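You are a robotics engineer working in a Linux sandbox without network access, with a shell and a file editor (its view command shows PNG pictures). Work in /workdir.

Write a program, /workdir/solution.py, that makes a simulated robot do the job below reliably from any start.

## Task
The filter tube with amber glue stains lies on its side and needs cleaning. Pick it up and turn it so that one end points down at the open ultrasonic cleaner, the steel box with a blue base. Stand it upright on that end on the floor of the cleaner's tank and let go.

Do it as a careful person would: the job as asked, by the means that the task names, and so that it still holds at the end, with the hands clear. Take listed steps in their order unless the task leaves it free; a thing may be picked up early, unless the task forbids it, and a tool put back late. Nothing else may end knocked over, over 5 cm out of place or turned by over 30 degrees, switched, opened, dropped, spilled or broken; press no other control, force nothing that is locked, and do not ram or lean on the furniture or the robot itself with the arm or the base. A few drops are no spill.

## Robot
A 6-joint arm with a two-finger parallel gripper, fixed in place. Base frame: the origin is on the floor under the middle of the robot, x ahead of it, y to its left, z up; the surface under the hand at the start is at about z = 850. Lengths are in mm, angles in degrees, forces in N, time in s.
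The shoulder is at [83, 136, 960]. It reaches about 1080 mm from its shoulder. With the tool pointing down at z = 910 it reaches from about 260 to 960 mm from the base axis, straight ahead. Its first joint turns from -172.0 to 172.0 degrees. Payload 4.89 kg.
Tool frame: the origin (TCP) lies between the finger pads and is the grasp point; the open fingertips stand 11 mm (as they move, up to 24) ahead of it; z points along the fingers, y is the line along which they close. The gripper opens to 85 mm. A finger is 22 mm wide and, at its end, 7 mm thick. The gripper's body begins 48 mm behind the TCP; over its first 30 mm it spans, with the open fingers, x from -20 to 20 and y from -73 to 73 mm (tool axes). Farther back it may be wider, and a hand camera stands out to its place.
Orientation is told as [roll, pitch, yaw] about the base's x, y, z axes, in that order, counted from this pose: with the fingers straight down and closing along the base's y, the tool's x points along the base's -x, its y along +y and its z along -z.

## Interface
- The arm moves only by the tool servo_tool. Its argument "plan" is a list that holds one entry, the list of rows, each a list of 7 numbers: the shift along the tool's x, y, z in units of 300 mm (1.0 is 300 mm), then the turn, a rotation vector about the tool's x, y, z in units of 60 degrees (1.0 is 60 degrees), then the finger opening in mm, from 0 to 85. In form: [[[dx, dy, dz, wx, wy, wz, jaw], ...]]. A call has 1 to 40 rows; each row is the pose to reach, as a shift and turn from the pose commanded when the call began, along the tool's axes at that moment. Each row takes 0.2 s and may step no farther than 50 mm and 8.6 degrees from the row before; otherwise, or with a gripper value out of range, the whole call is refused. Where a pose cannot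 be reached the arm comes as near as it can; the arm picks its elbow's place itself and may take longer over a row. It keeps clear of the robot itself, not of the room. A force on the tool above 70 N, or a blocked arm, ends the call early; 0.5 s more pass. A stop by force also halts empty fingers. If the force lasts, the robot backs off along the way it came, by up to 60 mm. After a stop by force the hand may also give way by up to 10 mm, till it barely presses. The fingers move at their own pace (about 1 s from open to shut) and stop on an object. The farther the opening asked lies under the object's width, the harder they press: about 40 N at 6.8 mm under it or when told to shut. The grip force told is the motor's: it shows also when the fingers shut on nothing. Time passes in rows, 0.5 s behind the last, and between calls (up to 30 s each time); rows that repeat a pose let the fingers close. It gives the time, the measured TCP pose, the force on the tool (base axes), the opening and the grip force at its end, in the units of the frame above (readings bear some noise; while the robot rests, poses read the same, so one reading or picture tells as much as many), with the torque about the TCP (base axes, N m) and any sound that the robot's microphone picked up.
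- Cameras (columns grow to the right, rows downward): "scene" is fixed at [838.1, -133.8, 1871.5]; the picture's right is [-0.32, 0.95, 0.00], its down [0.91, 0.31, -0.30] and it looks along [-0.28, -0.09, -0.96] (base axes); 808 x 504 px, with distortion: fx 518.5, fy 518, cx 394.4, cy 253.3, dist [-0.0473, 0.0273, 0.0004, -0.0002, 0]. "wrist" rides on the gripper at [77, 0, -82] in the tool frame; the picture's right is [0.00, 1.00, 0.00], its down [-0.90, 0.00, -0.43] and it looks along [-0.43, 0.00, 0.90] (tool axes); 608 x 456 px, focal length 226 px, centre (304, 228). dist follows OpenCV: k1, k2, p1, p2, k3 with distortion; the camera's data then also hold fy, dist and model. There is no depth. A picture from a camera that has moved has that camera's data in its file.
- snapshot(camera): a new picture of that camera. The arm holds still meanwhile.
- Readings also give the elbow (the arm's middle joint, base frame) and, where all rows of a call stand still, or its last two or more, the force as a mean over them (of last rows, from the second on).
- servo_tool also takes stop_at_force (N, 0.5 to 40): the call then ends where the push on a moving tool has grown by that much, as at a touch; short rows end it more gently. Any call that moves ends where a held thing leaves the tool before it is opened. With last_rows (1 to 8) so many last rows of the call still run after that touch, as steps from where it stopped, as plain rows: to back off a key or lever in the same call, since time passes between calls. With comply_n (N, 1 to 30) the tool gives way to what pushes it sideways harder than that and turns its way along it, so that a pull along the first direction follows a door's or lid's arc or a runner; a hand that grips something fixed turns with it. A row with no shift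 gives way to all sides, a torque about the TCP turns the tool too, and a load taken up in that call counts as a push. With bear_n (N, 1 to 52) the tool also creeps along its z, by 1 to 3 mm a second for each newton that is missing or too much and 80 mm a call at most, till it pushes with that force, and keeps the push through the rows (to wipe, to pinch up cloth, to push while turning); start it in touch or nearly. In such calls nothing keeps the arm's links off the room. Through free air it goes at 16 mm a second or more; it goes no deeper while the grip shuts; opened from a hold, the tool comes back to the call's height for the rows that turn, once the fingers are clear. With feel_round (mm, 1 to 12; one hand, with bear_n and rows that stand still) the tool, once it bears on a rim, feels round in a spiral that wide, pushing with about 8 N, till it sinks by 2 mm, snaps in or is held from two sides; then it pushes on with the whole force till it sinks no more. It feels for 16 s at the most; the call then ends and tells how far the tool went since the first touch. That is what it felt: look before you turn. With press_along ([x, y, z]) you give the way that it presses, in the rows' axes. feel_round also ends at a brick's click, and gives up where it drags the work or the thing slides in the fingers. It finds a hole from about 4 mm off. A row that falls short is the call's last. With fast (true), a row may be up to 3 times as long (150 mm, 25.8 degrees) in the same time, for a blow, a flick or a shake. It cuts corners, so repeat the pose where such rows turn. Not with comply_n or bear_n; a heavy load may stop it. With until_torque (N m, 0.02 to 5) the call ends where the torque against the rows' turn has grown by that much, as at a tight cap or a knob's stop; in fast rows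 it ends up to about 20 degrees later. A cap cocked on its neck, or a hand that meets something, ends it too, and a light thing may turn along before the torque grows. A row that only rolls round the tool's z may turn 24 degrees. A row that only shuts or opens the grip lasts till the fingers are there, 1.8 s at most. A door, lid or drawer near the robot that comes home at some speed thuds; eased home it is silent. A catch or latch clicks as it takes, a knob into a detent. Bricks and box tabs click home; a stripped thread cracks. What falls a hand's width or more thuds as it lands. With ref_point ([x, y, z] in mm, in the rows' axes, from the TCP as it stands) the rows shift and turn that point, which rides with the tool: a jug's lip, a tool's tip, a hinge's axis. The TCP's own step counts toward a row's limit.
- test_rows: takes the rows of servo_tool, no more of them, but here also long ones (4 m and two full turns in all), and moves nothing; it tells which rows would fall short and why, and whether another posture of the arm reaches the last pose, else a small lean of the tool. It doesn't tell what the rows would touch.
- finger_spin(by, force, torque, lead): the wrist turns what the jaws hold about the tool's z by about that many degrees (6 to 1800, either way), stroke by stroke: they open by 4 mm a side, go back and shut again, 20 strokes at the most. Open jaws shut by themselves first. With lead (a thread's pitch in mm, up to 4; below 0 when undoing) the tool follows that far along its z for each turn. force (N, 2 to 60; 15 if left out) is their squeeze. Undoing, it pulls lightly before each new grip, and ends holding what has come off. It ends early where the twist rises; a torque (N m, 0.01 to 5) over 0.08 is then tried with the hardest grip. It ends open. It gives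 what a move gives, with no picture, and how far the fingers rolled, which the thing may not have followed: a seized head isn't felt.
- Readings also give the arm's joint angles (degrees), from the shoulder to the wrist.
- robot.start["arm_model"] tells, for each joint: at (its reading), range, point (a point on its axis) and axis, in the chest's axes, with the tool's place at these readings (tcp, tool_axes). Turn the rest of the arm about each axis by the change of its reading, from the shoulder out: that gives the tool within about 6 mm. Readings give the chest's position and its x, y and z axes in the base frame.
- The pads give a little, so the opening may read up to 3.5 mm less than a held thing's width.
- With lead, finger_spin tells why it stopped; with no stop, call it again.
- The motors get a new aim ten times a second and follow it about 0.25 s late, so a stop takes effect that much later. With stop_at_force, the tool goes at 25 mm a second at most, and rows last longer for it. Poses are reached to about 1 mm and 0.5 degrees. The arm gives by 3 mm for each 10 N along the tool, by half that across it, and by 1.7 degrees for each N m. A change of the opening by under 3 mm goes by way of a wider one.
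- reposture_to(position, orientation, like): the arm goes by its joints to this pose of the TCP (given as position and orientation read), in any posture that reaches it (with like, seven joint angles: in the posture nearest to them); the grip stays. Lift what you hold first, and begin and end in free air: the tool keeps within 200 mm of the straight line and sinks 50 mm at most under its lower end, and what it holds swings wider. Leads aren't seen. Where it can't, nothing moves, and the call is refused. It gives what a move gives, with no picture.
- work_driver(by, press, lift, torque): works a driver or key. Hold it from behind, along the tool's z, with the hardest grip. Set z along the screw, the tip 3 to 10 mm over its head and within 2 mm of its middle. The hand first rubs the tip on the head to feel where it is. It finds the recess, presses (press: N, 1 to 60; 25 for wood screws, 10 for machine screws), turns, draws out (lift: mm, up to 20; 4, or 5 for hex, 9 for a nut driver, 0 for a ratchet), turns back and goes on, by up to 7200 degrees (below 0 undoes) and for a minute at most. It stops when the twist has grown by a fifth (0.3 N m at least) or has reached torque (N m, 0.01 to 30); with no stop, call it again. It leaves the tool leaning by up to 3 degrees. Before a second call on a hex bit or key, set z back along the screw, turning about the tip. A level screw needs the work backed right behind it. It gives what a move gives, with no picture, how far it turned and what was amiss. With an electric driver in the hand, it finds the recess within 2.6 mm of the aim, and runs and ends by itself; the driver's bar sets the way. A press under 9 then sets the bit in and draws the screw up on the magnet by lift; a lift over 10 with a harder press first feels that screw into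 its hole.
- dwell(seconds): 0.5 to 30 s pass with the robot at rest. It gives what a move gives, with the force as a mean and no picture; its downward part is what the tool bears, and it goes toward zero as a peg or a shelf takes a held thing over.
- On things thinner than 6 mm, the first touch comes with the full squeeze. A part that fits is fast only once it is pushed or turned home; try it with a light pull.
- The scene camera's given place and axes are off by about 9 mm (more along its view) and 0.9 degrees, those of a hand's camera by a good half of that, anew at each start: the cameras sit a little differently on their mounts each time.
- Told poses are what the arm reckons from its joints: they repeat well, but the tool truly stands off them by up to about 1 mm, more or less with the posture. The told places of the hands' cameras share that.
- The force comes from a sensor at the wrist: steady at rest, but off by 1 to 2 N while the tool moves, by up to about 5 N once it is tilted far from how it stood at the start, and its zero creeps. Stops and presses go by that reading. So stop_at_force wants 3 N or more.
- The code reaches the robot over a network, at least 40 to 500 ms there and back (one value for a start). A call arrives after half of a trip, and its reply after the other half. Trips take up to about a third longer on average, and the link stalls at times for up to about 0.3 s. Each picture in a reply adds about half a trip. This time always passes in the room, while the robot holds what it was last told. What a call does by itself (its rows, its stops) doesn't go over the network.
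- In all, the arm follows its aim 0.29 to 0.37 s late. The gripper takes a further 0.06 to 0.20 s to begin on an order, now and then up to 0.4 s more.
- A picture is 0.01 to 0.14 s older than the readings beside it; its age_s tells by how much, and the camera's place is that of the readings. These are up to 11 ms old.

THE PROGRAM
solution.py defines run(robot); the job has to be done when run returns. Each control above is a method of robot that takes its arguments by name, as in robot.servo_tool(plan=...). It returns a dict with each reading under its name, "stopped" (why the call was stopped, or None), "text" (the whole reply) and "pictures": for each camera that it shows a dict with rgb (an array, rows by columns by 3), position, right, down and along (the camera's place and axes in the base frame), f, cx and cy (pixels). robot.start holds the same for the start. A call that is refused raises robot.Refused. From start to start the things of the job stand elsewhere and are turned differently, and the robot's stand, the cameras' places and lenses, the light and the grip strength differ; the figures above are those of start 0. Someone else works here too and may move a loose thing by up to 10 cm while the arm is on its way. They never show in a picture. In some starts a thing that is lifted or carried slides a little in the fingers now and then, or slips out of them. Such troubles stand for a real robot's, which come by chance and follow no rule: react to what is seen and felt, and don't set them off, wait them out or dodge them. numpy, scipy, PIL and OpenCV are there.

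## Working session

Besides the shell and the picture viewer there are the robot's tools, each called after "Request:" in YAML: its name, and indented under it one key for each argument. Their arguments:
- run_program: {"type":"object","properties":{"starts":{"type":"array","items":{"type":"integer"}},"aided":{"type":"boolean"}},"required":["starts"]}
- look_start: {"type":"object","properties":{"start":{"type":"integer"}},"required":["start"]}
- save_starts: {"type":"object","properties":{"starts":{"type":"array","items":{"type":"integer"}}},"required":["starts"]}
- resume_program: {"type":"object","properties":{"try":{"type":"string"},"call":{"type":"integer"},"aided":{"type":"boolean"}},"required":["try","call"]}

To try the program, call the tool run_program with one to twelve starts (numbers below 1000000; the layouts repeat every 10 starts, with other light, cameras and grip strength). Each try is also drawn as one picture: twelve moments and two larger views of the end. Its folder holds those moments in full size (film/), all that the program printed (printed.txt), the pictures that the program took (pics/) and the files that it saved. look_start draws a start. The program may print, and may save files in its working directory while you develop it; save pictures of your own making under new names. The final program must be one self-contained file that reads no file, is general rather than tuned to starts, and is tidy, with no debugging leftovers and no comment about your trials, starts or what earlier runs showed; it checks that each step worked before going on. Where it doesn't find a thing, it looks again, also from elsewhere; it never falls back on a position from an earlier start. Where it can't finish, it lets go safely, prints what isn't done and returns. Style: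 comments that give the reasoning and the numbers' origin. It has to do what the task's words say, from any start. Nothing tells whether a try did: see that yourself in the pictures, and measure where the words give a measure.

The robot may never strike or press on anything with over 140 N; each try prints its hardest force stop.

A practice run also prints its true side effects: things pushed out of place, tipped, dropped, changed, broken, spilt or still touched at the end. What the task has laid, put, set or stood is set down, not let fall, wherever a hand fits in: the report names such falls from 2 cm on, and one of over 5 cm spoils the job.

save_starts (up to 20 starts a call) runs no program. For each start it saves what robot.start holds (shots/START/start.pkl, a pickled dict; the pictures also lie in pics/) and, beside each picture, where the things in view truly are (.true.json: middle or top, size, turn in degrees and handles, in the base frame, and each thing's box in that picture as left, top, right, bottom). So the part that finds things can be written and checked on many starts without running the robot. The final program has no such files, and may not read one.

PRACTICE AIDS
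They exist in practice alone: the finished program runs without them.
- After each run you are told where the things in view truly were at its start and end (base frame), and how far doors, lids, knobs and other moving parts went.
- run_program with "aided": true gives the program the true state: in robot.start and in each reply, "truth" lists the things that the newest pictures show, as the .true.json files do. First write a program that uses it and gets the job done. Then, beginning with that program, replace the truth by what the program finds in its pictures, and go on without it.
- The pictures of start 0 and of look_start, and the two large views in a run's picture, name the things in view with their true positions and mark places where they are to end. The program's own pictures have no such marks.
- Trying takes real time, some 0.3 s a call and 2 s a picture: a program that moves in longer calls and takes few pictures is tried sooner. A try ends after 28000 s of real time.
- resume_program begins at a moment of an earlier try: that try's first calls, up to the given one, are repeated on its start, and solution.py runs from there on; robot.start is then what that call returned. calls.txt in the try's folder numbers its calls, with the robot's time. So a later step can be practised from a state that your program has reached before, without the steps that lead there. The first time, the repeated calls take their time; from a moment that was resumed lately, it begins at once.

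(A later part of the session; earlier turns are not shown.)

View /tmp/z.png

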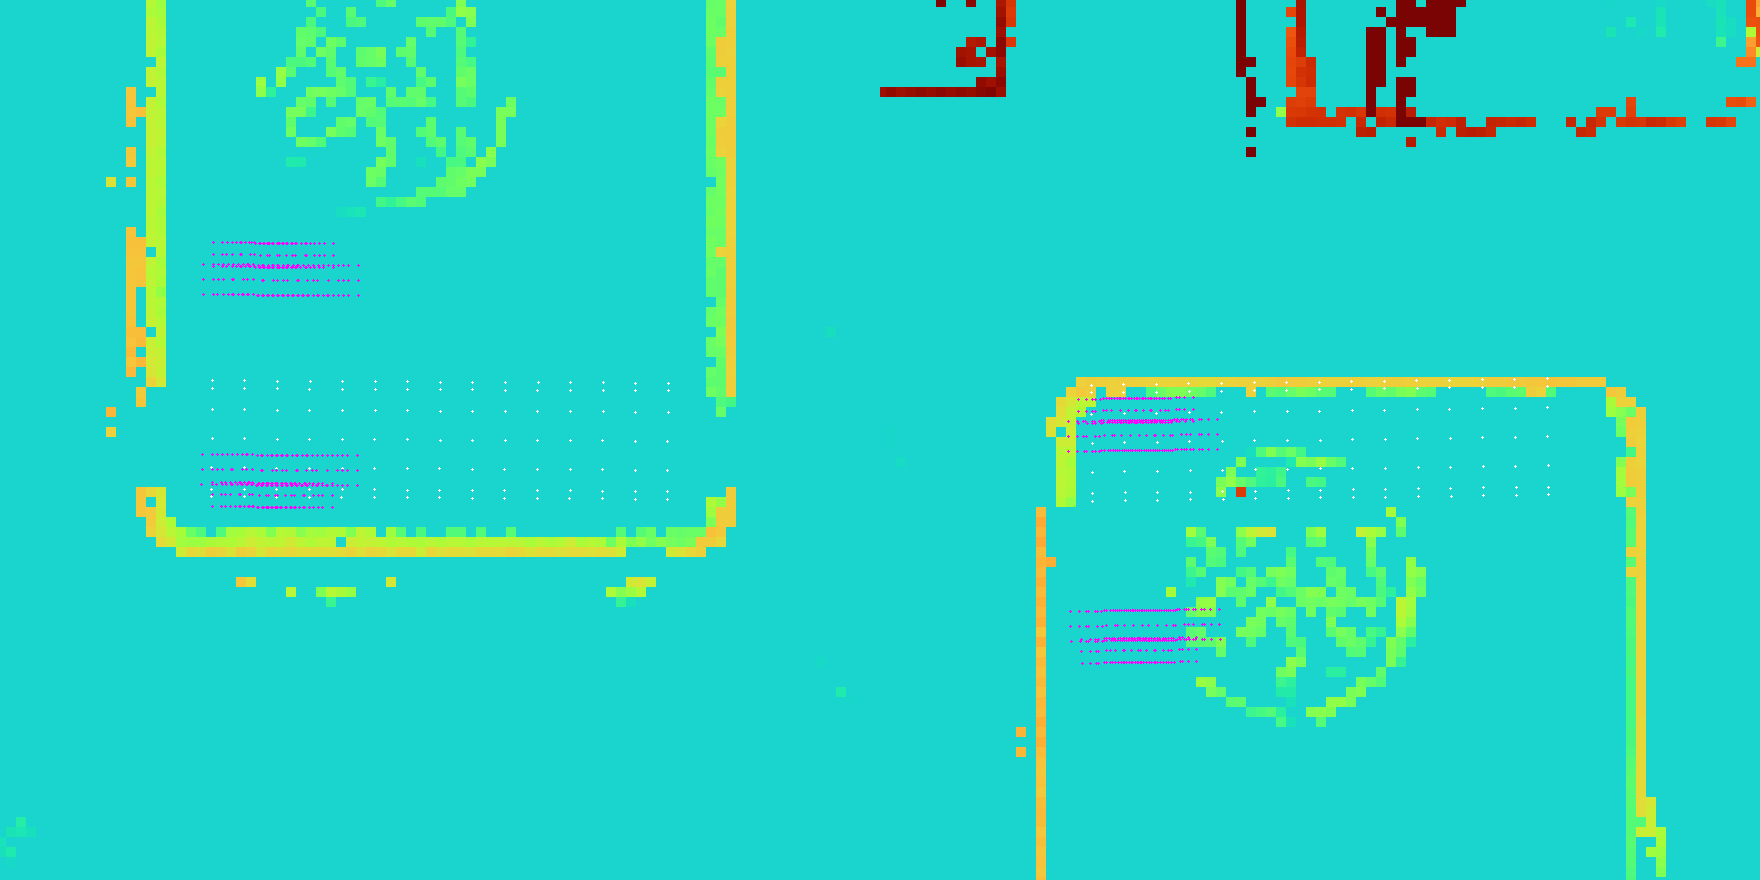

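```bash
cd /workdir && ls && wc -l src/*.py && cat src/a_base.py src/b_view.py
```

```text
dev
pics
runs
shots
solution.py
src
start0
  113 src/a_base.py
  206 src/b_view.py
  272 src/c_find.py
  136 src/d_arm.py
  204 src/e_plan.py
  397 src/f_job.py
 1328 total
"""Stand the glue-stained filter tube upright in the tank of the ultrasonic cleaner.

The hand camera surveys the cleaner and the tube, is calibrated on those pictures, and gives
a height map of the bench. The tube is taken near one end with a leaning hand, so that the
hand stays above the tank's rim once the tube hangs upright, and is lowered until it touches.
Lengths are in mm and angles in degrees, in the robot's base frame unless said otherwise.
"""
import itertools
from collections import namedtuple
from functools import cached_property, lru_cache

import cv2
import numpy as np
from scipy.optimize import least_squares
from scipy.spatial.transform import Rotation

UP = np.array([0.0, 0.0, 1.0])
BENCH = 850.0               # the work surface, as given with the robot

# Sizes of the things, measured in calibrated pictures.
HALF = 57.0                 # half the tube's length
RADIUS = 14.5               # of its end rings; the perforated wall is 1 mm thinner
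RIM = BENCH + 194.0         # top of the cleaner
FLOOR = RIM - 98.0          # floor of its tank
BOX = (95.0, 85.0)          # half sizes of its top, along and across the lid's hinge
FRAME = (79.0, 71.0)        # the inner edge of the bright frame on that top
BEVEL = 3.0                 # the frame's edges show this far under its top
TANK = (75.0, 68.0)         # the tank's walls
LID = 170.0                 # length of the lid, which stands open by 100 to 105 degrees
SKY = RIM + LID + 50.0      # the lid is the tallest thing: a hand above this is free


class Setback(Exception):
    """A step did not work; the job has to look again and start over from what it sees."""


class NoWay(Setback):
    """A move could not be planned, and so nothing has moved."""


# ---------------------------------------------------------------- geometry

Pose = namedtuple("Pose", "p R")
Tube = namedtuple("Tube", "centre axis")


def unit(v):
    return v / np.maximum(np.linalg.norm(v, axis=-1, keepdims=True), 1e-9)


def level(angle):
    """The horizontal direction with this heading."""
    return np.array([np.cos(np.radians(angle)), np.sin(np.radians(angle)), 0.0])


def heading(v):
    return np.degrees(np.arctan2(v[1], v[0]))


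def skew(a, b):
    """The angle between two lines."""
    return np.degrees(np.arccos(min(abs(a @ b), 1.0)))


def within(points, middle, reach):
    """Which points are this near to a place, seen from above."""
    return np.linalg.norm((points - middle)[:, :2], axis=1) < reach


def turn_between(a, b):
    return np.degrees(Rotation.from_matrix(a.T @ b).magnitude())


def about(axis, angle):
    return Rotation.from_rotvec(angle * axis, degrees=True).as_matrix()


def frame(z, x):
    """Axes with the given z, and x as near to the given one as it can be."""
    x = unit(x - z * (x @ z))
    return np.column_stack([x, np.cross(z, x), z])


def leaning(head, lean, side=1):
    """Tool axes with the fingers leaning from straight down toward a heading and closing
    horizontally. The hand camera is on top (side 1) or underneath (side -1)."""
    ahead, s, c = level(head), np.sin(np.radians(lean)), np.cos(np.radians(lean))
    return frame(ahead * s - UP * c, side * (ahead * c + UP * s))


def to_tool(tube, pose):
    return Tube((tube.centre - pose.p) @ pose.R, tube.axis @ pose.R)


def to_base(tube, pose):
    return Tube(pose.p + pose.R @ tube.centre, pose.R @ tube.axis)


def finger_tip(jaw):
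    """How far the tips stand ahead of the TCP (11 mm open, 24 shut): each finger swings on a
    57.5 mm link whose pivot lies 5.7 mm off the middle."""
    return np.sqrt(57.5 ** 2 - (jaw / 2 - 5.7) ** 2) - 33.0


def finger_boxes(jaw):
    """Corners (low, high) of the boxes that enclose both fingers and the palm, tool frame."""
    h, tip = jaw / 2, finger_tip(jaw)
    finger = [((-11, h, tip - 38), (11, h + 7.5, tip)),                     # pad
              ((-8, h + 7, tip - 38), (8, h + 13, tip - 7)),                # its backing
              ((-20, h, tip - 55), (20, h + 31, tip - 38)),                 # knuckle
              ((-20, 0, -90), (20, max(h + 31, 64), tip - 55))]             # links and palm
    finger = np.array(finger, float)
    return np.vstack([finger, finger * (1, -1, 1)])


# ---------------------------------------------------------------- pictures

class View:
    """A picture with its camera. For the hand camera, tool and jaw tell what the hand hides."""

    def __init__(self, picture, tool=None, jaw=None):
        self.K = np.array([[picture["f"], 0, picture["cx"]],
                           [0, picture.get("fy", picture["f"]), picture["cy"]], [0, 0, 1.0]])
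        self.rgb = np.ascontiguousarray(picture["rgb"])
        if "dist" in picture:
            self.rgb = cv2.undistort(self.rgb, self.K, np.array(picture["dist"], float))
        self.grey = cv2.cvtColor(self.rgb, cv2.COLOR_RGB2GRAY)
        self.size = self.grey.shape[::-1]
        axes = np.column_stack([picture["right"], picture["down"], picture["along"]])
        self.told = Pose(np.array(picture["position"], float),
                         Rotation.from_matrix(axes).as_matrix())
        self.p, self.R = self.told
        self.tool, self.jaw = tool, jaw

    def correct(self, mount):
        """Apply the mount's error: a shift and a rotation vector along the camera's axes."""
        self.p = self.told.p + self.told.R @ mount[:3]
        self.R = self.told.R @ Rotation.from_rotvec(mount[3:], degrees=True).as_matrix()

    def pixels(self, points):
        c = (points - self.p) @ self.R
        return c[..., :2] / np.maximum(c[..., 2:], 1.0) * self.K.diagonal()[:2] + self.K[:2, 2]

    def rays(self, pixels):
        return (pixels - self.K[:2, 2]) / self.K.diagonal()[:2] @ self.R[:, :2].T + self.R[:, 2]

    def pixel_size(self, point):
        return max((point - self.p) @ self.R[:, 2], 1.0) / self.K[0, 0]

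    def read(self, image, points):
        """The image's values where these points show, and zero outside the picture."""
        uv = self.pixels(points).astype(np.float32)
        values = cv2.remap(image, uv.reshape(-1, uv.shape[-2], 2), None, cv2.INTER_LINEAR)
        return values.reshape(uv.shape[:-1] + image.shape[2:])

    def homography(self, origin, ex=(1, 0, 0), ey=(0, 1, 0)):
        """Takes (i, j, 1) to the pixel of the point origin + i ex + j ey."""
        return self.K @ self.R.T @ np.column_stack([ex, ey, origin - self.p])

    def free(self):
        """1 where the picture shows the room, 0 on the hand and the picture's border."""
        mask = np.ones(self.grey.shape, np.uint8)
        if self.tool is not None:
            for box in finger_boxes(self.jaw):
                corners = np.array(list(itertools.product(*box.T))) @ self.tool.R.T + self.tool.p
                cv2.fillConvexPoly(mask, cv2.convexHull(self.pixels(corners).astype(np.int32)), 0)
        return cv2.erode(mask, np.ones((7, 7)), borderValue=0).astype(np.float32)

    @cached_property
    def shade(self):
        """Log brightness, so that a step means the same under any exposure."""
        return cv2.GaussianBlur(np.log(self.grey.astype(np.float32) + 20), (0, 0), 0.7)

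    @cached_property
    def amber(self):
        """How amber each pixel is, about 1 on thick glue. Most of any picture is grey, so the
        median takes out the colour cast. The last two terms keep out red and yellow things."""
        logs = np.log(cv2.GaussianBlur(self.rgb.astype(np.float32), (0, 0), 0.6) + 20)
        logs -= logs.mean(2, keepdims=True)
        r, g, b = cv2.split(logs - np.median(logs[self.grey > 50][::7], axis=0))
        return np.clip(np.minimum(r - b, np.minimum(2 * (g - b), 8 * (r - g))) - 0.1, 0, 1)

    @cached_property
    def features(self):
        keys, descriptors = cv2.SIFT_create(1500, contrastThreshold=0.015).detectAndCompute(
            self.grey, self.free().astype(np.uint8))
        # OpenCV's SIFT works on a doubled picture, which shifts its points by a quarter pixel.
        return np.array([key.pt for key in keys]).reshape(-1, 2) - 0.25, descriptors


def warp(image, homography, size):
    return cv2.warpPerspective(image, homography, size,
                               flags=cv2.INTER_LINEAR | cv2.WARP_INVERSE_MAP)


def ray_miss(a, b, in_a, in_b):
    """By how many pixels the rays of matched points miss each other (Sampson's distance)."""
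    r, s, base = a.rays(in_a), b.rays(in_b), unit(b.p - a.p)
    spread = np.linalg.norm(np.hstack([np.cross(base, r), np.cross(base, s)]), axis=1)
    return (np.cross(base, r) * s).sum(1) / spread * a.K[0, 0]


@lru_cache
def matches(a, b):
    """The pixels, in each of two views, of the features that both show."""
    (in_a, of_a), (in_b, of_b) = a.features, b.features
    found = cv2.BFMatcher().knnMatch(of_a, of_b, 2) if min(len(in_a), len(in_b)) > 10 else []
    i, j = np.array([(m.queryIdx, m.trainIdx) for m, rival in found
                     if m.distance < 0.8 * rival.distance], int).reshape(-1, 2).T
    return in_a[i], in_b[j]


def calibrate(views):
    """The error of the hand camera's mount that lets matched rays of these views meet."""
    pairs = [(a, b, *matches(a, b)) for a, b in itertools.combinations(views, 2)
             if turn_between(a.R, b.R) > 10 and np.linalg.norm(a.p - b.p) > 40]
    spread = np.array([6, 6, 6, 0.6, 0.6, 0.6])     # how far the mount is told to be off

    def residuals(mount, scale):
        for view in views:
            view.correct(mount)
        miss = np.concatenate([ray_miss(*pair) for pair in pairs] + [np.zeros(0)])
        # Cauchy weights, ever narrower, drop the false matches.
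        miss = np.sign(miss) * scale * np.sqrt(np.log1p((miss / scale) ** 2))
        return np.concatenate([miss, mount / spread])

    mount = np.zeros(6)
    for scale in (4, 1.5, 0.5):
        mount = least_squares(residuals, mount, bounds=(-4 * spread, 4 * spread), args=(scale,)).x
    return mount


def edge_points(main, *others):
    """Points on the sharp edges that main shows, by sweeping level planes through the views.
    The others are shifted at right angles, so that edges of any direction get a height."""
    def mean(image):
        return cv2.blur(image, (5, 5))

    def smooth(view):
        return cv2.GaussianBlur(16 * np.sqrt(view.grey.astype(np.float32)), (0, 0), 0.7)

    # One plane for each 0.6 pixel of parallax, from under the bench to near the camera.
    step = 0.6 / (main.K[0, 0] * max(np.linalg.norm(v.p - main.p) for v in others))
    nearness = np.arange(1 / (main.p[2] - BENCH + 15), 1 / max(main.p[2] - SKY, 110), step)
    a = smooth(main)
    mean_a = mean(a)
    spread_a = mean(a * a) - mean_a ** 2
    match = np.zeros((len(nearness),) + a.shape, np.float32)
    for view in others:
        image, free = smooth(view), view.free()
        for k, z in enumerate(main.p[2] - 1 / nearness):
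            carry = view.homography(z * UP) @ np.linalg.inv(main.homography(z * UP))
            b = warp(image, carry, main.size)
            mean_b = mean(b)
            # Correlation, damped by the grain of an even surface (a variance of about 4).
            alike = 2 * (mean(a * b) - mean_a * mean_b) / (spread_a + mean(b * b) - mean_b ** 2 + 4)
            match[k] += cv2.blur(alike * warp(free, carry, main.size), (3, 3)) / len(others)

    best = match.argmax(0)
    near = np.clip(best + np.arange(-3, 4)[:, None, None], 0, len(match) - 1)
    below, peak, above = np.take_along_axis(match, near[2:5], 0)
    plane = best + (above - below) / (2 * (2 * peak - below - above) + 1e-6)
    np.put_along_axis(match, near, -1, 0)
    sure = (peak > 0.7) & (peak > match.max(0) + 0.12) & (best > 0) & (best < len(match) - 1)
    planes = np.where(sure & (main.free() > 0), 16 * plane, -99).astype(np.int16)
    cv2.filterSpeckles(planes, -99, 40, 12)
    # The window smears an edge's height over its neighbours: keep the edge's crest alone.
    slope = cv2.magnitude(cv2.Sobel(a, -1, 1, 0), cv2.Sobel(a, -1, 0, 1))
    rows, columns = np.nonzero((planes > -99) & (slope > 0.75 * cv2.dilate(slope, np.ones((7, 7)))))
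    rays = main.rays(np.column_stack([columns, rows]))
    drop = 1 / (nearness[0] + step * plane[rows, columns])
    return (main.p - rays * (drop / rays[:, 2])[:, None])[rays[:, 2] < -0.3]


def search_plane(view, images, z, middle, reach, cell, angles, rate):
    """Rate every place and heading on a level plane. The images are seen from straight above,
    turned to each heading, and given to rate. Gives the best places as (score, point, heading)."""
    n = int(2 * reach / cell)
    found = []
    for angle in angles:
        ex, ey = cell * level(angle), cell * level(angle + 90)
        origin = np.array([middle[0], middle[1], z]) - n / 2 * (ex + ey)
        carry = view.homography(origin, ex, ey)
        score = rate(*[warp(image, carry, (n, n)) for image in images])
        for _ in range(3):
            _, top, _, (i, j) = cv2.minMaxLoc(score)
            found.append((top, origin + i * ex + j * ey, angle))
            cv2.circle(score, (i, j), int(60 / cell), -9, -1)
    return distinct([f for f in found if (f[1] - view.p) @ view.R[:, 2] > 0])


def distinct(found):
    """The finds, best first, without those within 60 mm of a better one."""
    kept = []
    for find in sorted(found, key=lambda f: -f[0]):
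        if all(np.linalg.norm(find[1] - other[1]) > 60 for other in kept):
            kept.append(find)
    return kept


def patch(image, cell, x, y, length, width):
    """For each place, the mean over a rectangle that lies (x, y) mm from it."""
    size = [2 * int(side / cell / 2) + 1 for side in (length, width)]
    return np.roll(cv2.blur(image, size), (-round(y / cell), -round(x / cell)), (0, 1))


def climb(rate, spread, rounds=14):
    """The offsets, within about spread, that rate likes best, and their score. Each round draws
    a swarm from the spread of the last one's best; this steps over the ripples of a texture.
    Of offsets that are rated about alike, the smaller ones win."""
    random = np.random.default_rng(0)
    spread = np.array(spread, float)
    centre, shape = np.zeros(len(spread)), np.eye(len(spread))
    for _ in range(rounds):
        swarm = random.multivariate_normal(centre, shape, 160, method="cholesky")
        best = swarm[np.argsort(0.002 * (swarm ** 2).sum(1) - rate(swarm * spread))[:20]]
        shape = 0.25 * shape + 0.75 * (best - centre).T @ (best - centre) / len(best)
        centre = best.mean(0)
    return centre * spread, float(rate(centre[None] * spread)[0])
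```

```bash
cd /workdir && cat src/c_find.py
```

```text
# ---------------------------------------------------------------- finding the tube

def spot_tubes(view, z, middle, reach):
    """Places where a lying tube may be: a strip of its size on which amber and bare steel take
    turns, in each third of its length, with no amber beside it. This leaves out the stained
    disc (too wide and short) and things of wood or brass (evenly coloured)."""
    cell = 2.5

    def rate(amber, steel):
        near = np.ones((1, 9))
        mixed = np.minimum(cv2.dilate(amber, near), cv2.dilate(steel, near))
        thirds = [patch(mixed, cell, x, 0, 36, 22) for x in (-37, 0, 37)]
        beside = [patch(amber, cell, 0, y, 110, 10) for y in (-25, 25)]
        beyond = [patch(amber, cell, x, 0, 10, 24) for x in (-72, 72)]
        solid = cv2.erode(amber, np.ones((3, 15)))
        return (sum(thirds) / 6 + np.minimum.reduce(thirds) / 2 - patch(solid, cell, 0, 0, 80, 22)
                - 0.8 * sum(beside) - 0.2 * sum(beyond))

    amber = np.minimum(view.amber / 0.3, 1)
    bright = np.clip((view.shade - np.median(view.shade[view.grey > 50]) + 0.25) / 0.3, 0, 1)
    images = amber, bright * (1 - amber) * view.free()
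    return search_plane(view, images, z, middle, reach, cell, range(0, 180, 10), rate)


def outline(centres, axes, eye, grow):
    """Points on the outline, seen from eye, of each tube grown by so much all round."""
    to_eye = eye - centres
    along = (to_eye * axes).sum(1, keepdims=True)
    across = to_eye - along * axes
    sine = np.minimum(RADIUS / np.linalg.norm(across, axis=1, keepdims=True), 0.9)
    front = unit(across)
    basis = np.stack([axes, np.cross(axes, front), front], 1)
    ones, wall, arc = np.ones_like(along), RADIUS - 0.9 + grow, np.radians(np.linspace(25, 155, 8))
    parts = []
    for sign in (-1, 1):
        parts.append((np.linspace(-50, 50, 24) * ones, sign * wall * np.sqrt(1 - sine ** 2), wall * sine))
        # An end that faces the eye is bounded by its ring's far half, any other by the near half.
        half = np.where(sign * along > HALF, -1, 1)
        parts.append((sign * (HALF + grow) * ones, (wall + 0.5) * np.cos(arc), half * (wall + 0.5) * np.sin(arc)))
    local = np.concatenate([np.stack(np.broadcast_arrays(*part), -1) for part in parts], 1)
    return centres[:, None] + local @ basis


def fit_tube(views, guess, shift=0.0, slide=0.0, turn=0.0, rise=0.0, tip=0.0):
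    """Fit the tube's outline to the views: amber inside it, none outside, and a step in
    brightness across it. The spreads tell how far the guess may be off sideways, lengthwise,
    in heading, in height and in tilt. Gives the tube and a score."""
    axes = frame(guess.axis, UP if abs(guess.axis[2]) < 0.99 else level(0))
    layers = [np.dstack([np.minimum(v.amber, 0.5) * 2, v.shade, v.free()]) for v in views]

    def tubes(x):
        return (guess.centre + x[:, :3] @ axes.T,
                unit(guess.axis + np.radians(x[:, 3:]) @ axes[:, :2].T))

    def rate(x):
        total, count = 0.0, 0.0
        for view, image in zip(views, layers):
            px = max(view.pixel_size(guess.centre), 0.6)
            rings = [outline(*tubes(x), view.p, grow) for grow in (-8, -2.5 * px, -px, px, 2.5 * px)]
            deep, inner, near_in, near_out, outer = [np.moveaxis(view.read(image, ring), -1, 0)
                                                     for ring in rings]
            # Each point stands for as much of the outline as the picture shows around it.
            spacing = np.linalg.norm(np.diff(unit(rings[2] - view.p), axis=1), axis=2)
            spacing = np.minimum(np.roll(spacing, 1, 1), spacing)[:, np.r_[0:63, 62]]
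            seen = inner[2] * outer[2] * spacing / spacing.mean(1, keepdims=True)
            colour = deep[0] + inner[0] + near_in[0] - 1.5 * (near_out[0] + outer[0])
            step = np.minimum(np.abs(near_in[1] - near_out[1]), 0.25)
            total += (seen * (colour / 3 + 2 * step)).sum(1)
            count += seen.sum(1)
        return total / np.maximum(count, 30 * len(views))

    x, score = climb(rate, (rise, shift, slide, tip, turn))
    centres, directions = tubes(x[None])
    return Tube(centres[0], directions[0]), score


def is_blotched(view, tube):
    """Whether the side toward the camera shows both glue and bare steel, in both its halves."""
    amber, free = view.read(np.dstack([view.amber, view.free()]), skin(
        tube.centre[None], tube.axis[None], view.p, np.zeros(1)))[0].T
    halves = [part[seen > 0.5] for part, seen in zip(np.array_split(amber, 2), np.array_split(free, 2))]
    return (all(len(part) > 20 and np.mean(part < 0.15) > 0.1 for part in halves)
            and np.mean(np.concatenate(halves) > 0.2) > 0.15)


def underside(tube):
    """The height of the tube's lowest point."""
    return tube.centre[2] - HALF * abs(tube.axis[2]) - RADIUS * np.hypot(*tube.axis[:2])


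def off_axis(points, tube):
    """Each point's distance from the tube's axis, taken between its ends."""
    along = np.clip((points - tube.centre) @ tube.axis, -HALF, HALF)
    return np.linalg.norm(points - tube.centre - along[:, None] * tube.axis, axis=1)


def guess_tubes(view, points, near):
    """Tubes of any tilt that may explain the amber points around a place, from random pairs."""
    amber = view.read(cv2.dilate(view.amber, np.ones((5, 5))), points[None, :32000])[0]
    points = points[:32000][amber > 0.2]
    points = points[within(points, near, 130)]
    # The points lie on the wall: the axis is about 12 mm farther from the camera.
    cores = points + 12 * unit(points - view.p)
    found = []
    for a, b in np.random.default_rng(0).choice(cores, (300, 2)) if len(cores) > 20 else []:
        if 25 < np.linalg.norm(a - b) < 2 * HALF:
            own = cores[off_axis(cores, Tube((a + b) / 2, unit(a - b))) < RADIUS]
            axis = np.linalg.svd(own - own.mean(0), full_matrices=False)[2][0]
            axis *= 1 if axis[2] > 0 else -1
            low, high = np.percentile((own - own.mean(0)) @ axis, (2, 98))
            # Where part of it is hidden, it is the lower end that lies in or under something.
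            middle = high - HALF if axis[2] > 0.5 else (low + high) / 2
            found.append((len(own) * (high - low), own.mean(0) + middle * axis, axis))
    return [Tube(centre, axis) for _, centre, axis in distinct(found)[:3]]


def skin(centres, axes, eye, spins, wide=60):
    """Points on each tube's wall, from end to end, up to wide degrees round from the eye."""
    along, around = np.mgrid[-55:56:2, -wide:wide + 1:10].reshape(2, -1)
    sideways = unit(np.cross(axes, eye - centres))
    front = np.cross(sideways, axes)
    angle = np.radians(around + spins[:, None])[..., None]
    return (centres[:, None] + along[:, None] * axes[:, None]
            + (RADIUS - 1) * (np.cos(angle) * front[:, None] + np.sin(angle) * sideways[:, None]))


def refine_tube(views, tube):
    """An outline tells height and tilt only to some mm and degrees. They come out better from
    the glue's pattern, which has to fall on the same spots of the wall from all views."""
    eye = np.mean([view.p for view in views], axis=0)
    toward = frame(tube.axis, eye - tube.centre)[:, 0]
    images = [np.minimum(view.amber, 0.5) for view in views]

    def tubes(x):
        return tube.centre + x[:, :1] * toward, unit(tube.axis + np.radians(x[:, 1:]) * toward)

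    def rate(x):
        points = skin(*tubes(x), eye, np.zeros(len(x)), 30)
        values = np.array([view.read(image, points) for view, image in zip(views, images)])
        return values.mean(0).var(1) / (values.var(2).mean(0) + 1e-6)

    centres, axes = tubes(climb(rate, (3, 4), 6)[0][None])
    return fit_tube(views, Tube(centres[0], axes[0]), 1, 1, 1)[0]


def follow_slide(before, held, now):
    """Where the tube sits in the hand in the view now, given where it sat in the view before.
    The glue's pattern is matched, as it looks the same in any light and before any background.
    Gives the tube in the tool frame and the pattern's correlation."""
    def pattern(view, points):
        image = np.dstack([np.minimum(view.amber, 0.5), view.free() * (view.grey > 25)])
        return np.moveaxis(view.read(image, points @ view.tool.R.T + view.tool.p), -1, 0)

    def tubes(x):
        # Between the pads it can slide in their plane, pivot on them, and spin a little.
        turn = Rotation.from_rotvec(np.outer(x[:, 2], (0, 1, 0)), degrees=True)
        return turn.apply(held.centre - pads) + pads + x[:, [0, 4, 1]], turn.apply(held.axis)

    def rate(x):
        values, visible = pattern(now, skin(*tubes(x), eye, x[:, 3]))
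        weight = visible * known
        share = weight.sum(1, keepdims=True) + 1e-6
        a, b = [v - (weight * v).sum(1, keepdims=True) / share for v in (model, values)]
        alike = (weight * a * b).sum(1) / np.sqrt((weight * a * a).sum(1) * (weight * b * b).sum(1) + 1e-6)
        return alike * np.minimum(share[:, 0] / (0.6 * known.sum() + 1e-6), 1)

    pads = np.array([0.0, 0.0, 13.0])
    eye = (before.p - before.tool.p) @ before.tool.R
    model, known = pattern(before, skin(held.centre[None], held.axis[None], eye, np.zeros(1)))
    x, score = max((climb(rate, np.array([2, 2, 3, 2, 0.3]) * wide, 16) for wide in (1, 5)),
                   key=lambda result: result[1])
    centres, axes = tubes(x[None])
    return Tube(centres[0], axes[0]), score


# ---------------------------------------------------------------- finding the cleaner

Cleaner = namedtuple("Cleaner", "centre yaw")   # middle of its top; the lid is at yaw + 90


def spot_cleaners(view, middle, reach):
    """Places where the cleaner may be: a frame of its size at its height that is brighter than
    the tank's walls within it and, mostly, than what lies outside it."""
    cell = 4.0

    def rate(shade, free):
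        total = 0
        for k, step in enumerate([(1, 0), (0, 1)]):
            rise = np.roll(shade, -1, 1 - k) - np.roll(shade, 1, 1 - k)
            rise = np.clip(rise / 0.25, -1, 1) * (cv2.erode(free, np.ones((3, 3))) > 0.99)
            size = (1, 130) if k == 0 else (145, 1)
            for sign in (-1, 1):
                inner, outer = [sign * patch(rise, cell, *(sign * half[k] * np.array(step)), *size)
                                for half in (FRAME, BOX)]
                total = total + inner / 6 - outer / 12
        return total

    return search_plane(view, (view.shade, view.free()), RIM - BEVEL, middle, reach, cell,
                        range(0, 180, 4), rate)


def fit_cleaner(views, guess, shift=5.0, turn=3.0):
    """Fit the frame's edges to the views. Gives the cleaner and a score."""
    def sides(half, grow):
        run = np.linspace(-1, 1, 20)[:, None] * (np.array(half) - 14)
        return np.vstack([run * np.eye(2)[1 - k] + sign * (half[k] + grow) * np.eye(2)[k]
                          for k in (0, 1) for sign in (-1, 1)])

    def placed(x, local):
        spot = (local @ (1, 1j)) * np.exp(1j * np.radians(guess.yaw + x[:, 2:])) + x[:, :1] + 1j * x[:, 1:2]
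        return middle + np.stack([spot.real, spot.imag, 0 * spot.real], -1)

    def rate(x):
        total, count = 0.0, 0.0
        for view, image in zip(views, layers):
            px = max(view.pixel_size(guess.centre), 1.0)
            for half, onto, weight in ((FRAME, 1, 2), (BOX, -1, 1)):
                for off in (0.8 * px, 2 * px):
                    bright, dark = [view.read(image, placed(x, sides(half, sign * onto * off)))
                                    for sign in (1, -1)]
                    seen = weight * bright[..., 1] * dark[..., 1]
                    total += (seen * np.tanh((bright[..., 0] - dark[..., 0]) / 0.3)).sum(1)
                    count += seen.sum(1)
        return total / np.maximum(count, 160 * len(views))

    middle = np.array([*guess.centre[:2], RIM - BEVEL])
    layers = [np.dstack([view.shade, view.free()]) for view in views]
    x, score = climb(rate, (shift, shift, turn), 10)
    return Cleaner(middle + (x[0], x[1], BEVEL), guess.yaw + x[2]), score


def cleaner_axes(cleaner):
    return np.column_stack([level(cleaner.yaw), level(cleaner.yaw + 90), UP])


def standing_tube(views, cleaner):
    """The tube that stands in the tank, or None. Its top shows as a bright ring round a dark
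    bore, within 2 mm of the same spot of the plane at its height in all views. One that leans
    has its top against a wall, so spots within 6 mm of a wall don't count."""
    reach = np.array(TANK) - RADIUS - 6
    x, y = np.mgrid[-reach[0]:reach[0], -reach[1]:reach[1]]
    local = np.dstack([x, y, np.full_like(x, FLOOR + 2 * HALF - RIM)]).reshape(-1, 1, 3)
    tops = cleaner.centre + local @ cleaner_axes(cleaner).T
    circle = np.array([level(angle) for angle in range(0, 360, 20)])
    contrast = []
    for view in views:
        steps = view.read(view.shade, tops + 12 * circle) - view.read(view.shade, tops + 6 * circle)
        contrast.append(cv2.dilate(np.percentile(steps, 20, axis=1).reshape(x.shape), np.ones((5, 5))))
    contrast = cv2.blur(np.min(contrast, axis=0), (3, 3))
    tube, score = fit_tube(views, Tube(tops[contrast.argmax(), 0] - HALF * UP, UP))
    # A standing tube gives a contrast of about 1 and a score of 0.5; an empty tank 0.2 for both.
    return tube if contrast.max() > 0.6 and score > 0.3 else None


def turn_to_lid(cleaner, eye, points):
    """The frame looks the same turned by half a turn. The lid is on the side where edges are
    seen in its place, and none behind it. Gives None where that is not clear."""
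    votes = []
    for yaw in (cleaner.yaw, cleaner.yaw + 180):
        hinge = cleaner.centre + BOX[1] * level(yaw + 90)
        axes = frame(about(level(yaw), -12.5) @ UP, level(yaw))
        seen, start = (points - hinge) @ axes, (eye - hinge) @ axes
        crossing = start + (seen - start) * (start[1] / (start[1] - seen[:, 1:2] + 1e-9))
        on = (abs(seen[:, 0]) < BOX[0] + 15) & (abs(seen[:, 1]) < 20) & (seen[:, 2] > 40)
        behind = ((seen[:, 1] * np.sign(start[1]) < -30) & (abs(crossing[:, 0]) < BOX[0] - 15)
                  & (abs(crossing[:, 2] - LID / 2) < LID / 2 - 25))
        votes.append(on.sum() - behind.sum())
    if max(votes) < 0.1 * min(votes) or abs(votes[0] - votes[1]) < 50:
        return None
    return Cleaner(cleaner.centre, cleaner.yaw + 180 * (votes[1] > votes[0]))
```

```bash
cd /workdir && cat src/d_arm.py src/e_plan.py
```

```text
# ---------------------------------------------------------------- the arm and the room

class Arm:
    """Kinematics of the six joints, with the lengths taken from the robot's own model. The
    elbow stays up and the wrist stays on the side on which it starts."""

    def __init__(self, start):
        model, used = start["arm_model"], [0, 1, 3, 4, 5, 6]     # the model's third joint is fixed
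        points = np.array(model["point"], float)[used] + start["chest position"]
        axes = np.array(model["axis"], float)[used]
        tcp = np.array(model["tcp"], float) + start["chest position"]
        self.limits = np.array(model["range"], float)[used].T
        self.base = np.array([*points[0, :2], points[1, 2]])
        self.upper, self.fore = np.linalg.norm(np.cross(np.diff(points[1:4], axis=0), axes[1]), axis=1)
        self.offset = (points[4] - points[0]) @ axes[1]
        self.link, self.hand = (points[4] - tcp) @ axes[4], (tcp - points[4]) @ axes[5]

    def posture(self, q):
        """The tool's pose, and points along the middle of the links from the elbow on."""
        ahead, left, a = level(q[0]), level(q[0] + 90), np.radians(q)
        elbow = self.base + self.upper * (ahead * np.sin(a[1]) + UP * np.cos(a[1]))
        first = elbow + self.fore * (ahead * np.sin(a[1] + a[2]) + UP * np.cos(a[1] + a[2]))
        link = ahead * np.cos(a[1] + a[2] - a[3]) - UP * np.sin(a[1] + a[2] - a[3])
        z = left * np.cos(a[4]) + np.cross(left, link) * np.sin(a[4])
        x = -link * np.cos(a[5]) - np.cross(z, link) * np.sin(a[5])
        second = first + self.offset * left
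        third = second + self.link * link
        # The wrists' housings stand out 15 to 20 mm behind their joints.
        spine = [(elbow + 7 * left, first + 7 * left, 20), (first - 15 * left, second, 6),
                 (second - 20 * link, third, 5), (third - 20 * z, third + 75 * z, 4),
                 (elbow, elbow + 150 * left, 6)]
        return Pose(third + self.hand * z, frame(z, x)), np.vstack([np.linspace(*s) for s in spine])

    def joints(self, pose, margin=1.5):
        """The joint angles for a pose, or None if it is out of reach or near a limit."""
        x, z = pose.R[:, 0], pose.R[:, 2]
        wrist = pose.p - self.hand * z - self.base
        if np.hypot(*wrist[:2]) < self.offset + 50:
            return None
        turn = heading(wrist) - np.degrees(np.arcsin(self.offset / np.hypot(*wrist[:2])))
        ahead, left = level(turn), level(turn + 90)
        link = unit(np.cross(z, left))
        out, up = (wrist - self.link * link) @ np.column_stack([ahead, UP])
        cosine = (out ** 2 + up ** 2 - self.upper ** 2 - self.fore ** 2) / (2 * self.upper * self.fore)
        # A straight elbow and a straight wrist are singular: stay 8 margins off them.
        if max(abs(cosine), abs(z @ left)) > np.cos(np.radians(8 * max(margin, 0))):
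            return None
        elbow = np.arccos(cosine)
        lift = np.arctan2(out, up) - np.arctan2(self.fore * np.sin(elbow), self.upper + self.fore * cosine)
        q = np.degrees([np.radians(turn), lift, elbow, lift + elbow + np.arctan2(link[2], link @ ahead),
                        np.arccos(z @ left), np.arctan2(-x @ np.cross(z, link), -x @ link)])
        return q if np.all((q > self.limits[0] + margin) & (q < self.limits[1] - margin)) else None


def box_points(low, high, step=9.0):
    ticks = [np.linspace(a, b, int(np.ceil(abs(b - a) / step)) + 1) for a, b in zip(low, high)]
    points = np.stack(np.meshgrid(*ticks), -1).reshape(-1, 3)
    return points[((points == low) | (points == high)).any(1)]


def tube_points(tube):
    axes = frame(tube.axis, UP if abs(tube.axis[2]) < 0.9 else level(0))
    return np.array([tube.centre + axes @ (RADIUS * level(angle) + along * UP)
                     for angle in range(0, 360, 30) for along in np.linspace(-HALF, HALF, 15)])


@lru_cache
def hand_points(jaw):
    """Points on the fingertips and points on the rest of the hand, in the tool frame. Behind
    the fingers come the gripper's round base, a box on its back and the camera on its stalk."""
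    boxes = finger_boxes(jaw)
    tips = [box_points(*box, 5.0) for box in boxes[[0, 1, 4, 5]]]
    rest = [box_points(*box) for box in boxes[[2, 3, 6, 7]]]
    rest.append(np.array([38 * level(a) - z * UP for a in range(0, 360, 15) for z in range(88, 150, 10)]))
    rest += [box_points((-58, -18, -125), (-34, 18, -87)), box_points((37, -7, -128), (68, 7, -103))]
    camera = Rotation.from_euler("y", -25.5, degrees=True).apply(box_points((-14,) * 3, (14,) * 3, 5.0))
    return np.vstack(tips), np.vstack(rest + [camera + (81, 0, -101)])


class Room:
    """A height map of the bench: everything under a seen point counts as solid. The cleaner's
    bright steel gives few points, so it is drawn in from its sizes."""

    CELL = 2.5
    SPAN = 1250.0       # half the map's side, beyond the arm's reach
    RADII = np.array([0, 2.5, 5, 7.5, 10, 15, 20, 30, 40, 50, 60, 70, 80, 90])
    MAST = box_points((-125, -225, 2000), (-75, -175, 2001), 2.0)   # on the robot's own stand

    def __init__(self, points=np.zeros((0, 3)), cleaner=None):
        ticks = np.arange(-self.SPAN, self.SPAN + 1, self.CELL)
        height = np.full((len(ticks),) * 2, BENCH, np.float32)
        if cleaner is None:
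            # Its lid may then stand anywhere but right by the robot.
            height[np.hypot(ticks[:, None], ticks) > 450] = RIM + LID
        else:
            points = np.vstack([points, self.cleaner_points(cleaner)])
        points = np.vstack([points, self.MAST])
        np.maximum.at(height, self.cells(points), points[:, 2])
        # Layer k holds the highest thing within RADII[k] of each place.
        layers = [height]
        for step in np.diff(self.RADII):
            size = 2 * int(step / self.CELL) + 1
            layers.append(cv2.dilate(layers[-1], cv2.getStructuringElement(
                cv2.MORPH_ELLIPSE if size > 3 or len(layers) % 2 else cv2.MORPH_RECT, (size, size))))
        self.layers = np.dstack(layers)

    @staticmethod
    def cleaner_points(cleaner):
        x, y = np.mgrid[-BOX[0]:BOX[0] + 1, -BOX[1]:BOX[1] + 55].reshape(2, -1)
        z = np.where((abs(x) < TANK[0]) & (abs(y) < TANK[1]), FLOOR - RIM, 0.0)
        # At its steepest, 100 degrees, the lid rises by 5.7 mm for each mm from 6 mm before its hinge.
        z = np.where(y > BOX[1] - 6, np.minimum(8 + 5.7 * (y - BOX[1] + 6), LID + 3), z)
        return cleaner.centre + np.column_stack([x, y, z]) @ cleaner_axes(cleaner).T

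    def cells(self, points):
        index = np.clip(points[:, :2] + self.SPAN, 0, 2 * self.SPAN) / self.CELL
        return tuple(np.rint(index).astype(int).T)

    def height(self, points):
        return self.layers[self.cells(points)][:, 0]

    def clearance(self, points):
        """The least distance of the points from anything, up to 90; negative inside something."""
        above = (points[:, 2:] - self.layers[self.cells(points)]).min(0)
        if above[0] < 0:
            return float(above[0])
        across = (self.RADII + np.r_[0, self.RADII[:-1]]) / 2
        return float(min(np.hypot(across, np.maximum(above, 0)).min(), self.RADII[-1]))


def around_cleaner(points, cleaner):
    """Which points may belong to the cleaner or its lid."""
    x, y, z = ((points - cleaner.centre) @ cleaner_axes(cleaner)).T
    return (abs(x) < BOX[0] + 15) & (y > -BOX[1] - 15) & (y < BOX[1] + np.where(z > 0, 75, 15))


# ---------------------------------------------------------------- planning

JAW = 40.0          # opening to straddle the tube; a wider one would not fit between it and a wall
RELEASE = 52.0      # opening to let go, with 11 mm to each side
BITE = 13.0         # how far a pad's corner reaches past the tube's axis: 1.5 mm off the ground
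HOVER = 40.0        # this far over the grasp the fingertips are clear of the tube
APPROACH = 80.0     # from this far over the grasp the hand goes down straight and slowly
OVER = RIM - FLOOR + 27.0   # this far over its place the tube's foot is clear of the rim
LINK = 55.0         # radius of the arm's links, with the 6 mm by which its model may be off
SKIM = 4.0          # fingertips this far over the tube's axis can roll it, and clear a tray's rim

# held is the tube in the tool frame; step is the sidestep that frees it from a wall.
Grasp = namedtuple("Grasp", "score pose held bite step")


def raised(pose, height):
    return Pose(pose.p + height * UP, pose.R)


class Planner:
    """Finds poses and routes that the arm reaches and that keep clear of the room."""

    def __init__(self, start):
        self.arm = Arm(start)
        tool = reading(start)
        self.camera = (start["pictures"]["wrist"]["position"] - tool.p) @ tool.R
        self.room = Room()
        self.failed = []        # grasp poses that did not work

    def gap_at(self, q, body):
        """The clearance of the arm and of the body, which rides on the tool, in this posture."""
        pose, spine = self.arm.posture(q)
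        points = body @ pose.R.T + pose.p
        to_forearm = np.linalg.norm(points[::7, None] - spine[:20:2], axis=2).min()
        return min(self.room.clearance(points), self.room.clearance(spine) - LINK, to_forearm - LINK)

    def gap(self, poses, body):
        """The least clearance over these poses; minus infinity if one is out of reach."""
        postures = [self.arm.joints(pose) for pose in poses]
        if any(q is None for q in postures):
            return -np.inf
        return min(self.gap_at(q, body) for q in postures)

    def route(self, start, goal, body):
        """Postures that lead from start to goal: straight in the joints if that is clear, else
        over a raised or a random posture. None if there is no such way."""
        first, last = self.arm.joints(start, -5), self.arm.joints(goal)
        if first is None or last is None:
            return None
        wanted = min(30, self.gap_at(first, body) - 2, self.gap_at(last, body) - 2)
        random = np.random.default_rng(0)
        ways = [[]] + [[self.arm.joints(raised(pose, height)) for pose in ends]
                       for height in (80, 160, 240) for ends in ([start], [goal], [start, goal])]
        ways += [[first + (last - first) * random.uniform(0.1, 0.9, 6) + random.normal(0, 5 + k / 10, 6)]
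                 for k in range(400)]
        for way in ways:
            if any(q is None for q in way):
                continue
            # A posture counts only if it is the one that the arm would take for its own pose.
            found = [self.arm.joints(self.arm.posture(q)[0]) for q in way]
            if any(f is None or abs(f - q).max() > 1 for f, q in zip(found, way)):
                continue
            path = np.vstack([np.linspace(a, b, int(abs(b - a).max() / 1.5) + 2)[1:]
                              for a, b in zip([first] + way, way + [last])])
            if all(self.gap_at(q, body) >= wanted for q in random.permutation(path)):
                return path
        return None

    def lookout(self, target, height, turn, lean, shifts, body):
        """Poses with the camera about this high over the target, which then shows above the
        fingers, and moved by each of the shifts. The hand's heading is turned from the way
        away from the robot. Where that can't be had, the nearest thing to it that can."""
        outward = heading(target - self.arm.base)
        choices = itertools.product(range(0, 301, 30), (0, 40, -40, 80, 160), (0, 10, 20), (0, 20, -20, 45, -45))
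        for back, higher, more, aside in sorted(
                choices, key=lambda c: c[0] + 0.8 * abs(c[1]) + 2 * c[2] + 1.2 * abs(c[3])):
            R = leaning(outward + turn + aside, lean + more)
            # The camera looks 25 degrees behind the fingers; the free part of its picture is
            # centred 17 degrees ahead of that.
            ahead = height * np.tan(np.radians(lean - 8)) * level(outward + turn + aside)
            eye = target + (height + higher) * UP - ahead - back * level(outward)
            poses = [Pose(eye + shift - R @ self.camera, R) for shift in shifts]
            if self.gap(poses, body) >= 25:
                return poses
        raise NoWay("the hand camera can't get a view of the place")

    def place(self, held, cleaner, heads=range(0, 360, 15)):
        """The pose that stands the held tube on the tank's floor with the most room for the
        hand and arm, and that clearance. The tube keeps 18 mm from the walls."""
        body = np.vstack(hand_points(RELEASE))
        best = (-np.inf, -np.inf, None)
        for head in heads:
            R = frame(-UP, level(head)) @ frame(held.axis, UP).T
            for ahead, aside in itertools.product((0, 12, 24, 34), (0, -16, 16)):
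                shift = ahead * level(head) + aside * level(head + 90)
                if np.any(abs(shift @ cleaner_axes(cleaner))[:2] > np.array(TANK) - RADIUS - 18):
                    continue
                pose = Pose(cleaner.centre + shift + (FLOOR + HALF - RIM) * UP - R @ held.centre, R)
                if any(self.arm.joints(raised(pose, h), 3) is None for h in (0, OVER)):
                    break
                # The lid is nearest on the way down, so the way counts too.
                gap = self.gap([raised(pose, h) for h in (0, OVER / 2, OVER)], body)
                score = min(gap, 15) - 0.05 * np.linalg.norm(shift) - 0.01 * abs(
                    self.arm.joints(pose)[4] - 90)
                best = max(best, (score, gap, pose), key=lambda b: b[0])
        return best[2], best[1]

    def sidestep(self, pose, ground):
        """The least shift along the closing line after which no wall stands under the fingers
        or between them, or None. A rim reads some mm too low, so all that is over 5.5 mm counts;
        the fingers just stop on flatter things."""
        reach, tip = JAW / 2 + 15, finger_tip(JAW)
        low = box_points((-11, -reach, tip - 30), (11, reach, tip), 2.5) @ pose.R.T + pose.p
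        low = low[low[:, 2] < ground + RADIUS + 2]
        for shift in np.outer((0, 6, -6, 11, -11, 16, -16, 22, -22), level(heading(pose.R[:, 1]))):
            if np.sum(self.room.height(low + shift) > ground + 5.5) <= 0.01 * len(low):
                return shift
        return None

    def grasps(self, tube, angles, offsets, rolls):
        """Clear grasps, best first. The fingers make one of the angles with the tube, hold it
        at one of the offsets behind its middle, and may be rolled round it to reach farther."""
        tips, rest = hand_points(JAW)
        # The last joint has a gap in its range. A hand twisted by 8 degrees gets past it, and
        # the pads then turn the tube into line as they shut.
        lying = abs(tube.axis[2]) < 0.98
        twists = (0, 4, -4, 8, -8) if lying else range(0, 360, 20)
        found = []
        for axis, angle, side, twist, roll in itertools.product(
                (tube.axis, -tube.axis), angles, (1, -1), twists, rolls):
            lean = 90 - angle + np.degrees(np.arcsin(axis[2]))
            R = about(axis, roll) @ leaning(heading(axis) + twist, lean, side)
            along = unit(axis - R[:, 1] * (axis @ R[:, 1]))
            back = unit(along * (along @ R[:, 2]) - R[:, 2])
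            corner = finger_tip(2 * RADIUS) * abs(R[:, 2] @ back) + 11 * abs(R[:, 0] @ back)
            # A rolled hand has one finger lower than the other, and so can't go as deep.
            bite = BITE - (JAW / 2 + 7.5) * abs(R[2, 1])
            for offset in offsets if abs(lean) < 65 else ():
                grip = tube.centre - offset * axis
                pose = Pose(grip + (corner - bite) * back, R)
                if any(np.linalg.norm(pose.p - p) < 12 and turn_between(R, Q) < 20 for p, Q in self.failed):
                    continue
                gap = self.gap([raised(pose, h) for h in (APPROACH, bite + SKIM)], rest)
                if gap < 3 or self.room.clearance(tips @ R.T + raised(pose, bite + SKIM).p) < 1:
                    continue
                step = self.sidestep(pose, grip[2] - RADIUS)
                gap = -np.inf if step is None else min(gap, self.gap([Pose(pose.p + step, R)], rest))
                if gap > 3:
                    score = (min(gap, 15) + 2 * side - 0.3 * np.linalg.norm(step) - 0.6 * lying * abs(twist)
                             - 0.3 * abs(angle - angles[0]) - 0.1 * abs(offset - offsets[0]))
                    held = to_tool(Tube(grip + offset * along, along), pose)
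                    found.append(Grasp(score, pose, held, bite, step))
        return sorted(found, key=lambda grasp: -grasp.score)

    def final_grasp(self, tube, cleaner):
        """A grasp with which the tube can be stood in the tank, or None. Its top will stand only
        16 mm above the rim, so it is held near that end, by fingers that come from the side."""
        gaps, best = {}, (-np.inf, None)
        for rolls in ((0,), (5, -5)):
            for grasp in self.grasps(tube, (58, 54, 62, 66, 48), (42, 46), rolls):
                if grasp.score + 10 <= best[0]:
                    break
                kind = tuple(np.round(grasp.held.centre))
                if kind not in gaps:
                    gaps[kind] = self.place(grasp.held, cleaner, cleaner.yaw + np.arange(0, 360, 15))[1]
                if gaps[kind] > 3:
                    best = max(best, (grasp.score + min(gaps[kind], 10), grasp), key=lambda b: b[0])
            if best[1]:
                break
        return best[1]

    def any_grasp(self, tube):
        """A grasp that serves to move the tube to a better place, or None."""
        for rolls in ((0,), (8, -8), (16, -16)):
            for grasp in self.grasps(tube, (90, 75, 60, 40, 20), (0, 20, 35, 45), rolls):
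                return grasp
        return None

    def lay_down(self, held, home, cleaner):
        """A pose that lays the held tube on clear ground near where it first lay, such that it
        can be taken up for the tank from there; None if there is none."""
        tips, rest = hand_points(JAW)
        spots = [np.array([x, y, 0.0]) for x in range(-150, 151, 15) for y in range(-150, 151, 15)]
        tried = 0
        for spot, turn in sorted(itertools.product(spots, range(-90, 90, 15)),
                                 key=lambda c: np.linalg.norm(c[0]) + 1.5 * abs(c[1])):
            tube = Tube(home.centre + spot, level(heading(home.axis) + turn))
            # The ground has to be clear beside the tube too, for the fingers.
            ahead, aside = np.mgrid[-HALF - 3:HALF + 4:2.5, -28:29:2.5].reshape(2, -1, 1)
            ground = self.room.height(tube.centre + ahead * tube.axis + aside * np.cross(UP, tube.axis))
            if np.percentile(ground, 99) > tube.centre[2] - RADIUS + 3:
                continue
            for roll, sign in itertools.product((0, 8, -8, 16, -16), (1, -1)):
                R = about(tube.axis, roll) @ frame(sign * tube.axis, -UP) @ frame(held.axis, UP).T
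                pose = Pose(tube.centre - R @ held.centre, R)
                lowest = (tips @ R.T + pose.p)[:, 2].min() - tube.centre[2]
                if (roll == 0 or lowest > -RADIUS) and self.gap([pose, raised(pose, APPROACH)], rest) > 5:
                    tried += 1
                    if tried > 8 or self.final_grasp(tube, cleaner) is not None:
                        return pose
                    break
        return None
```

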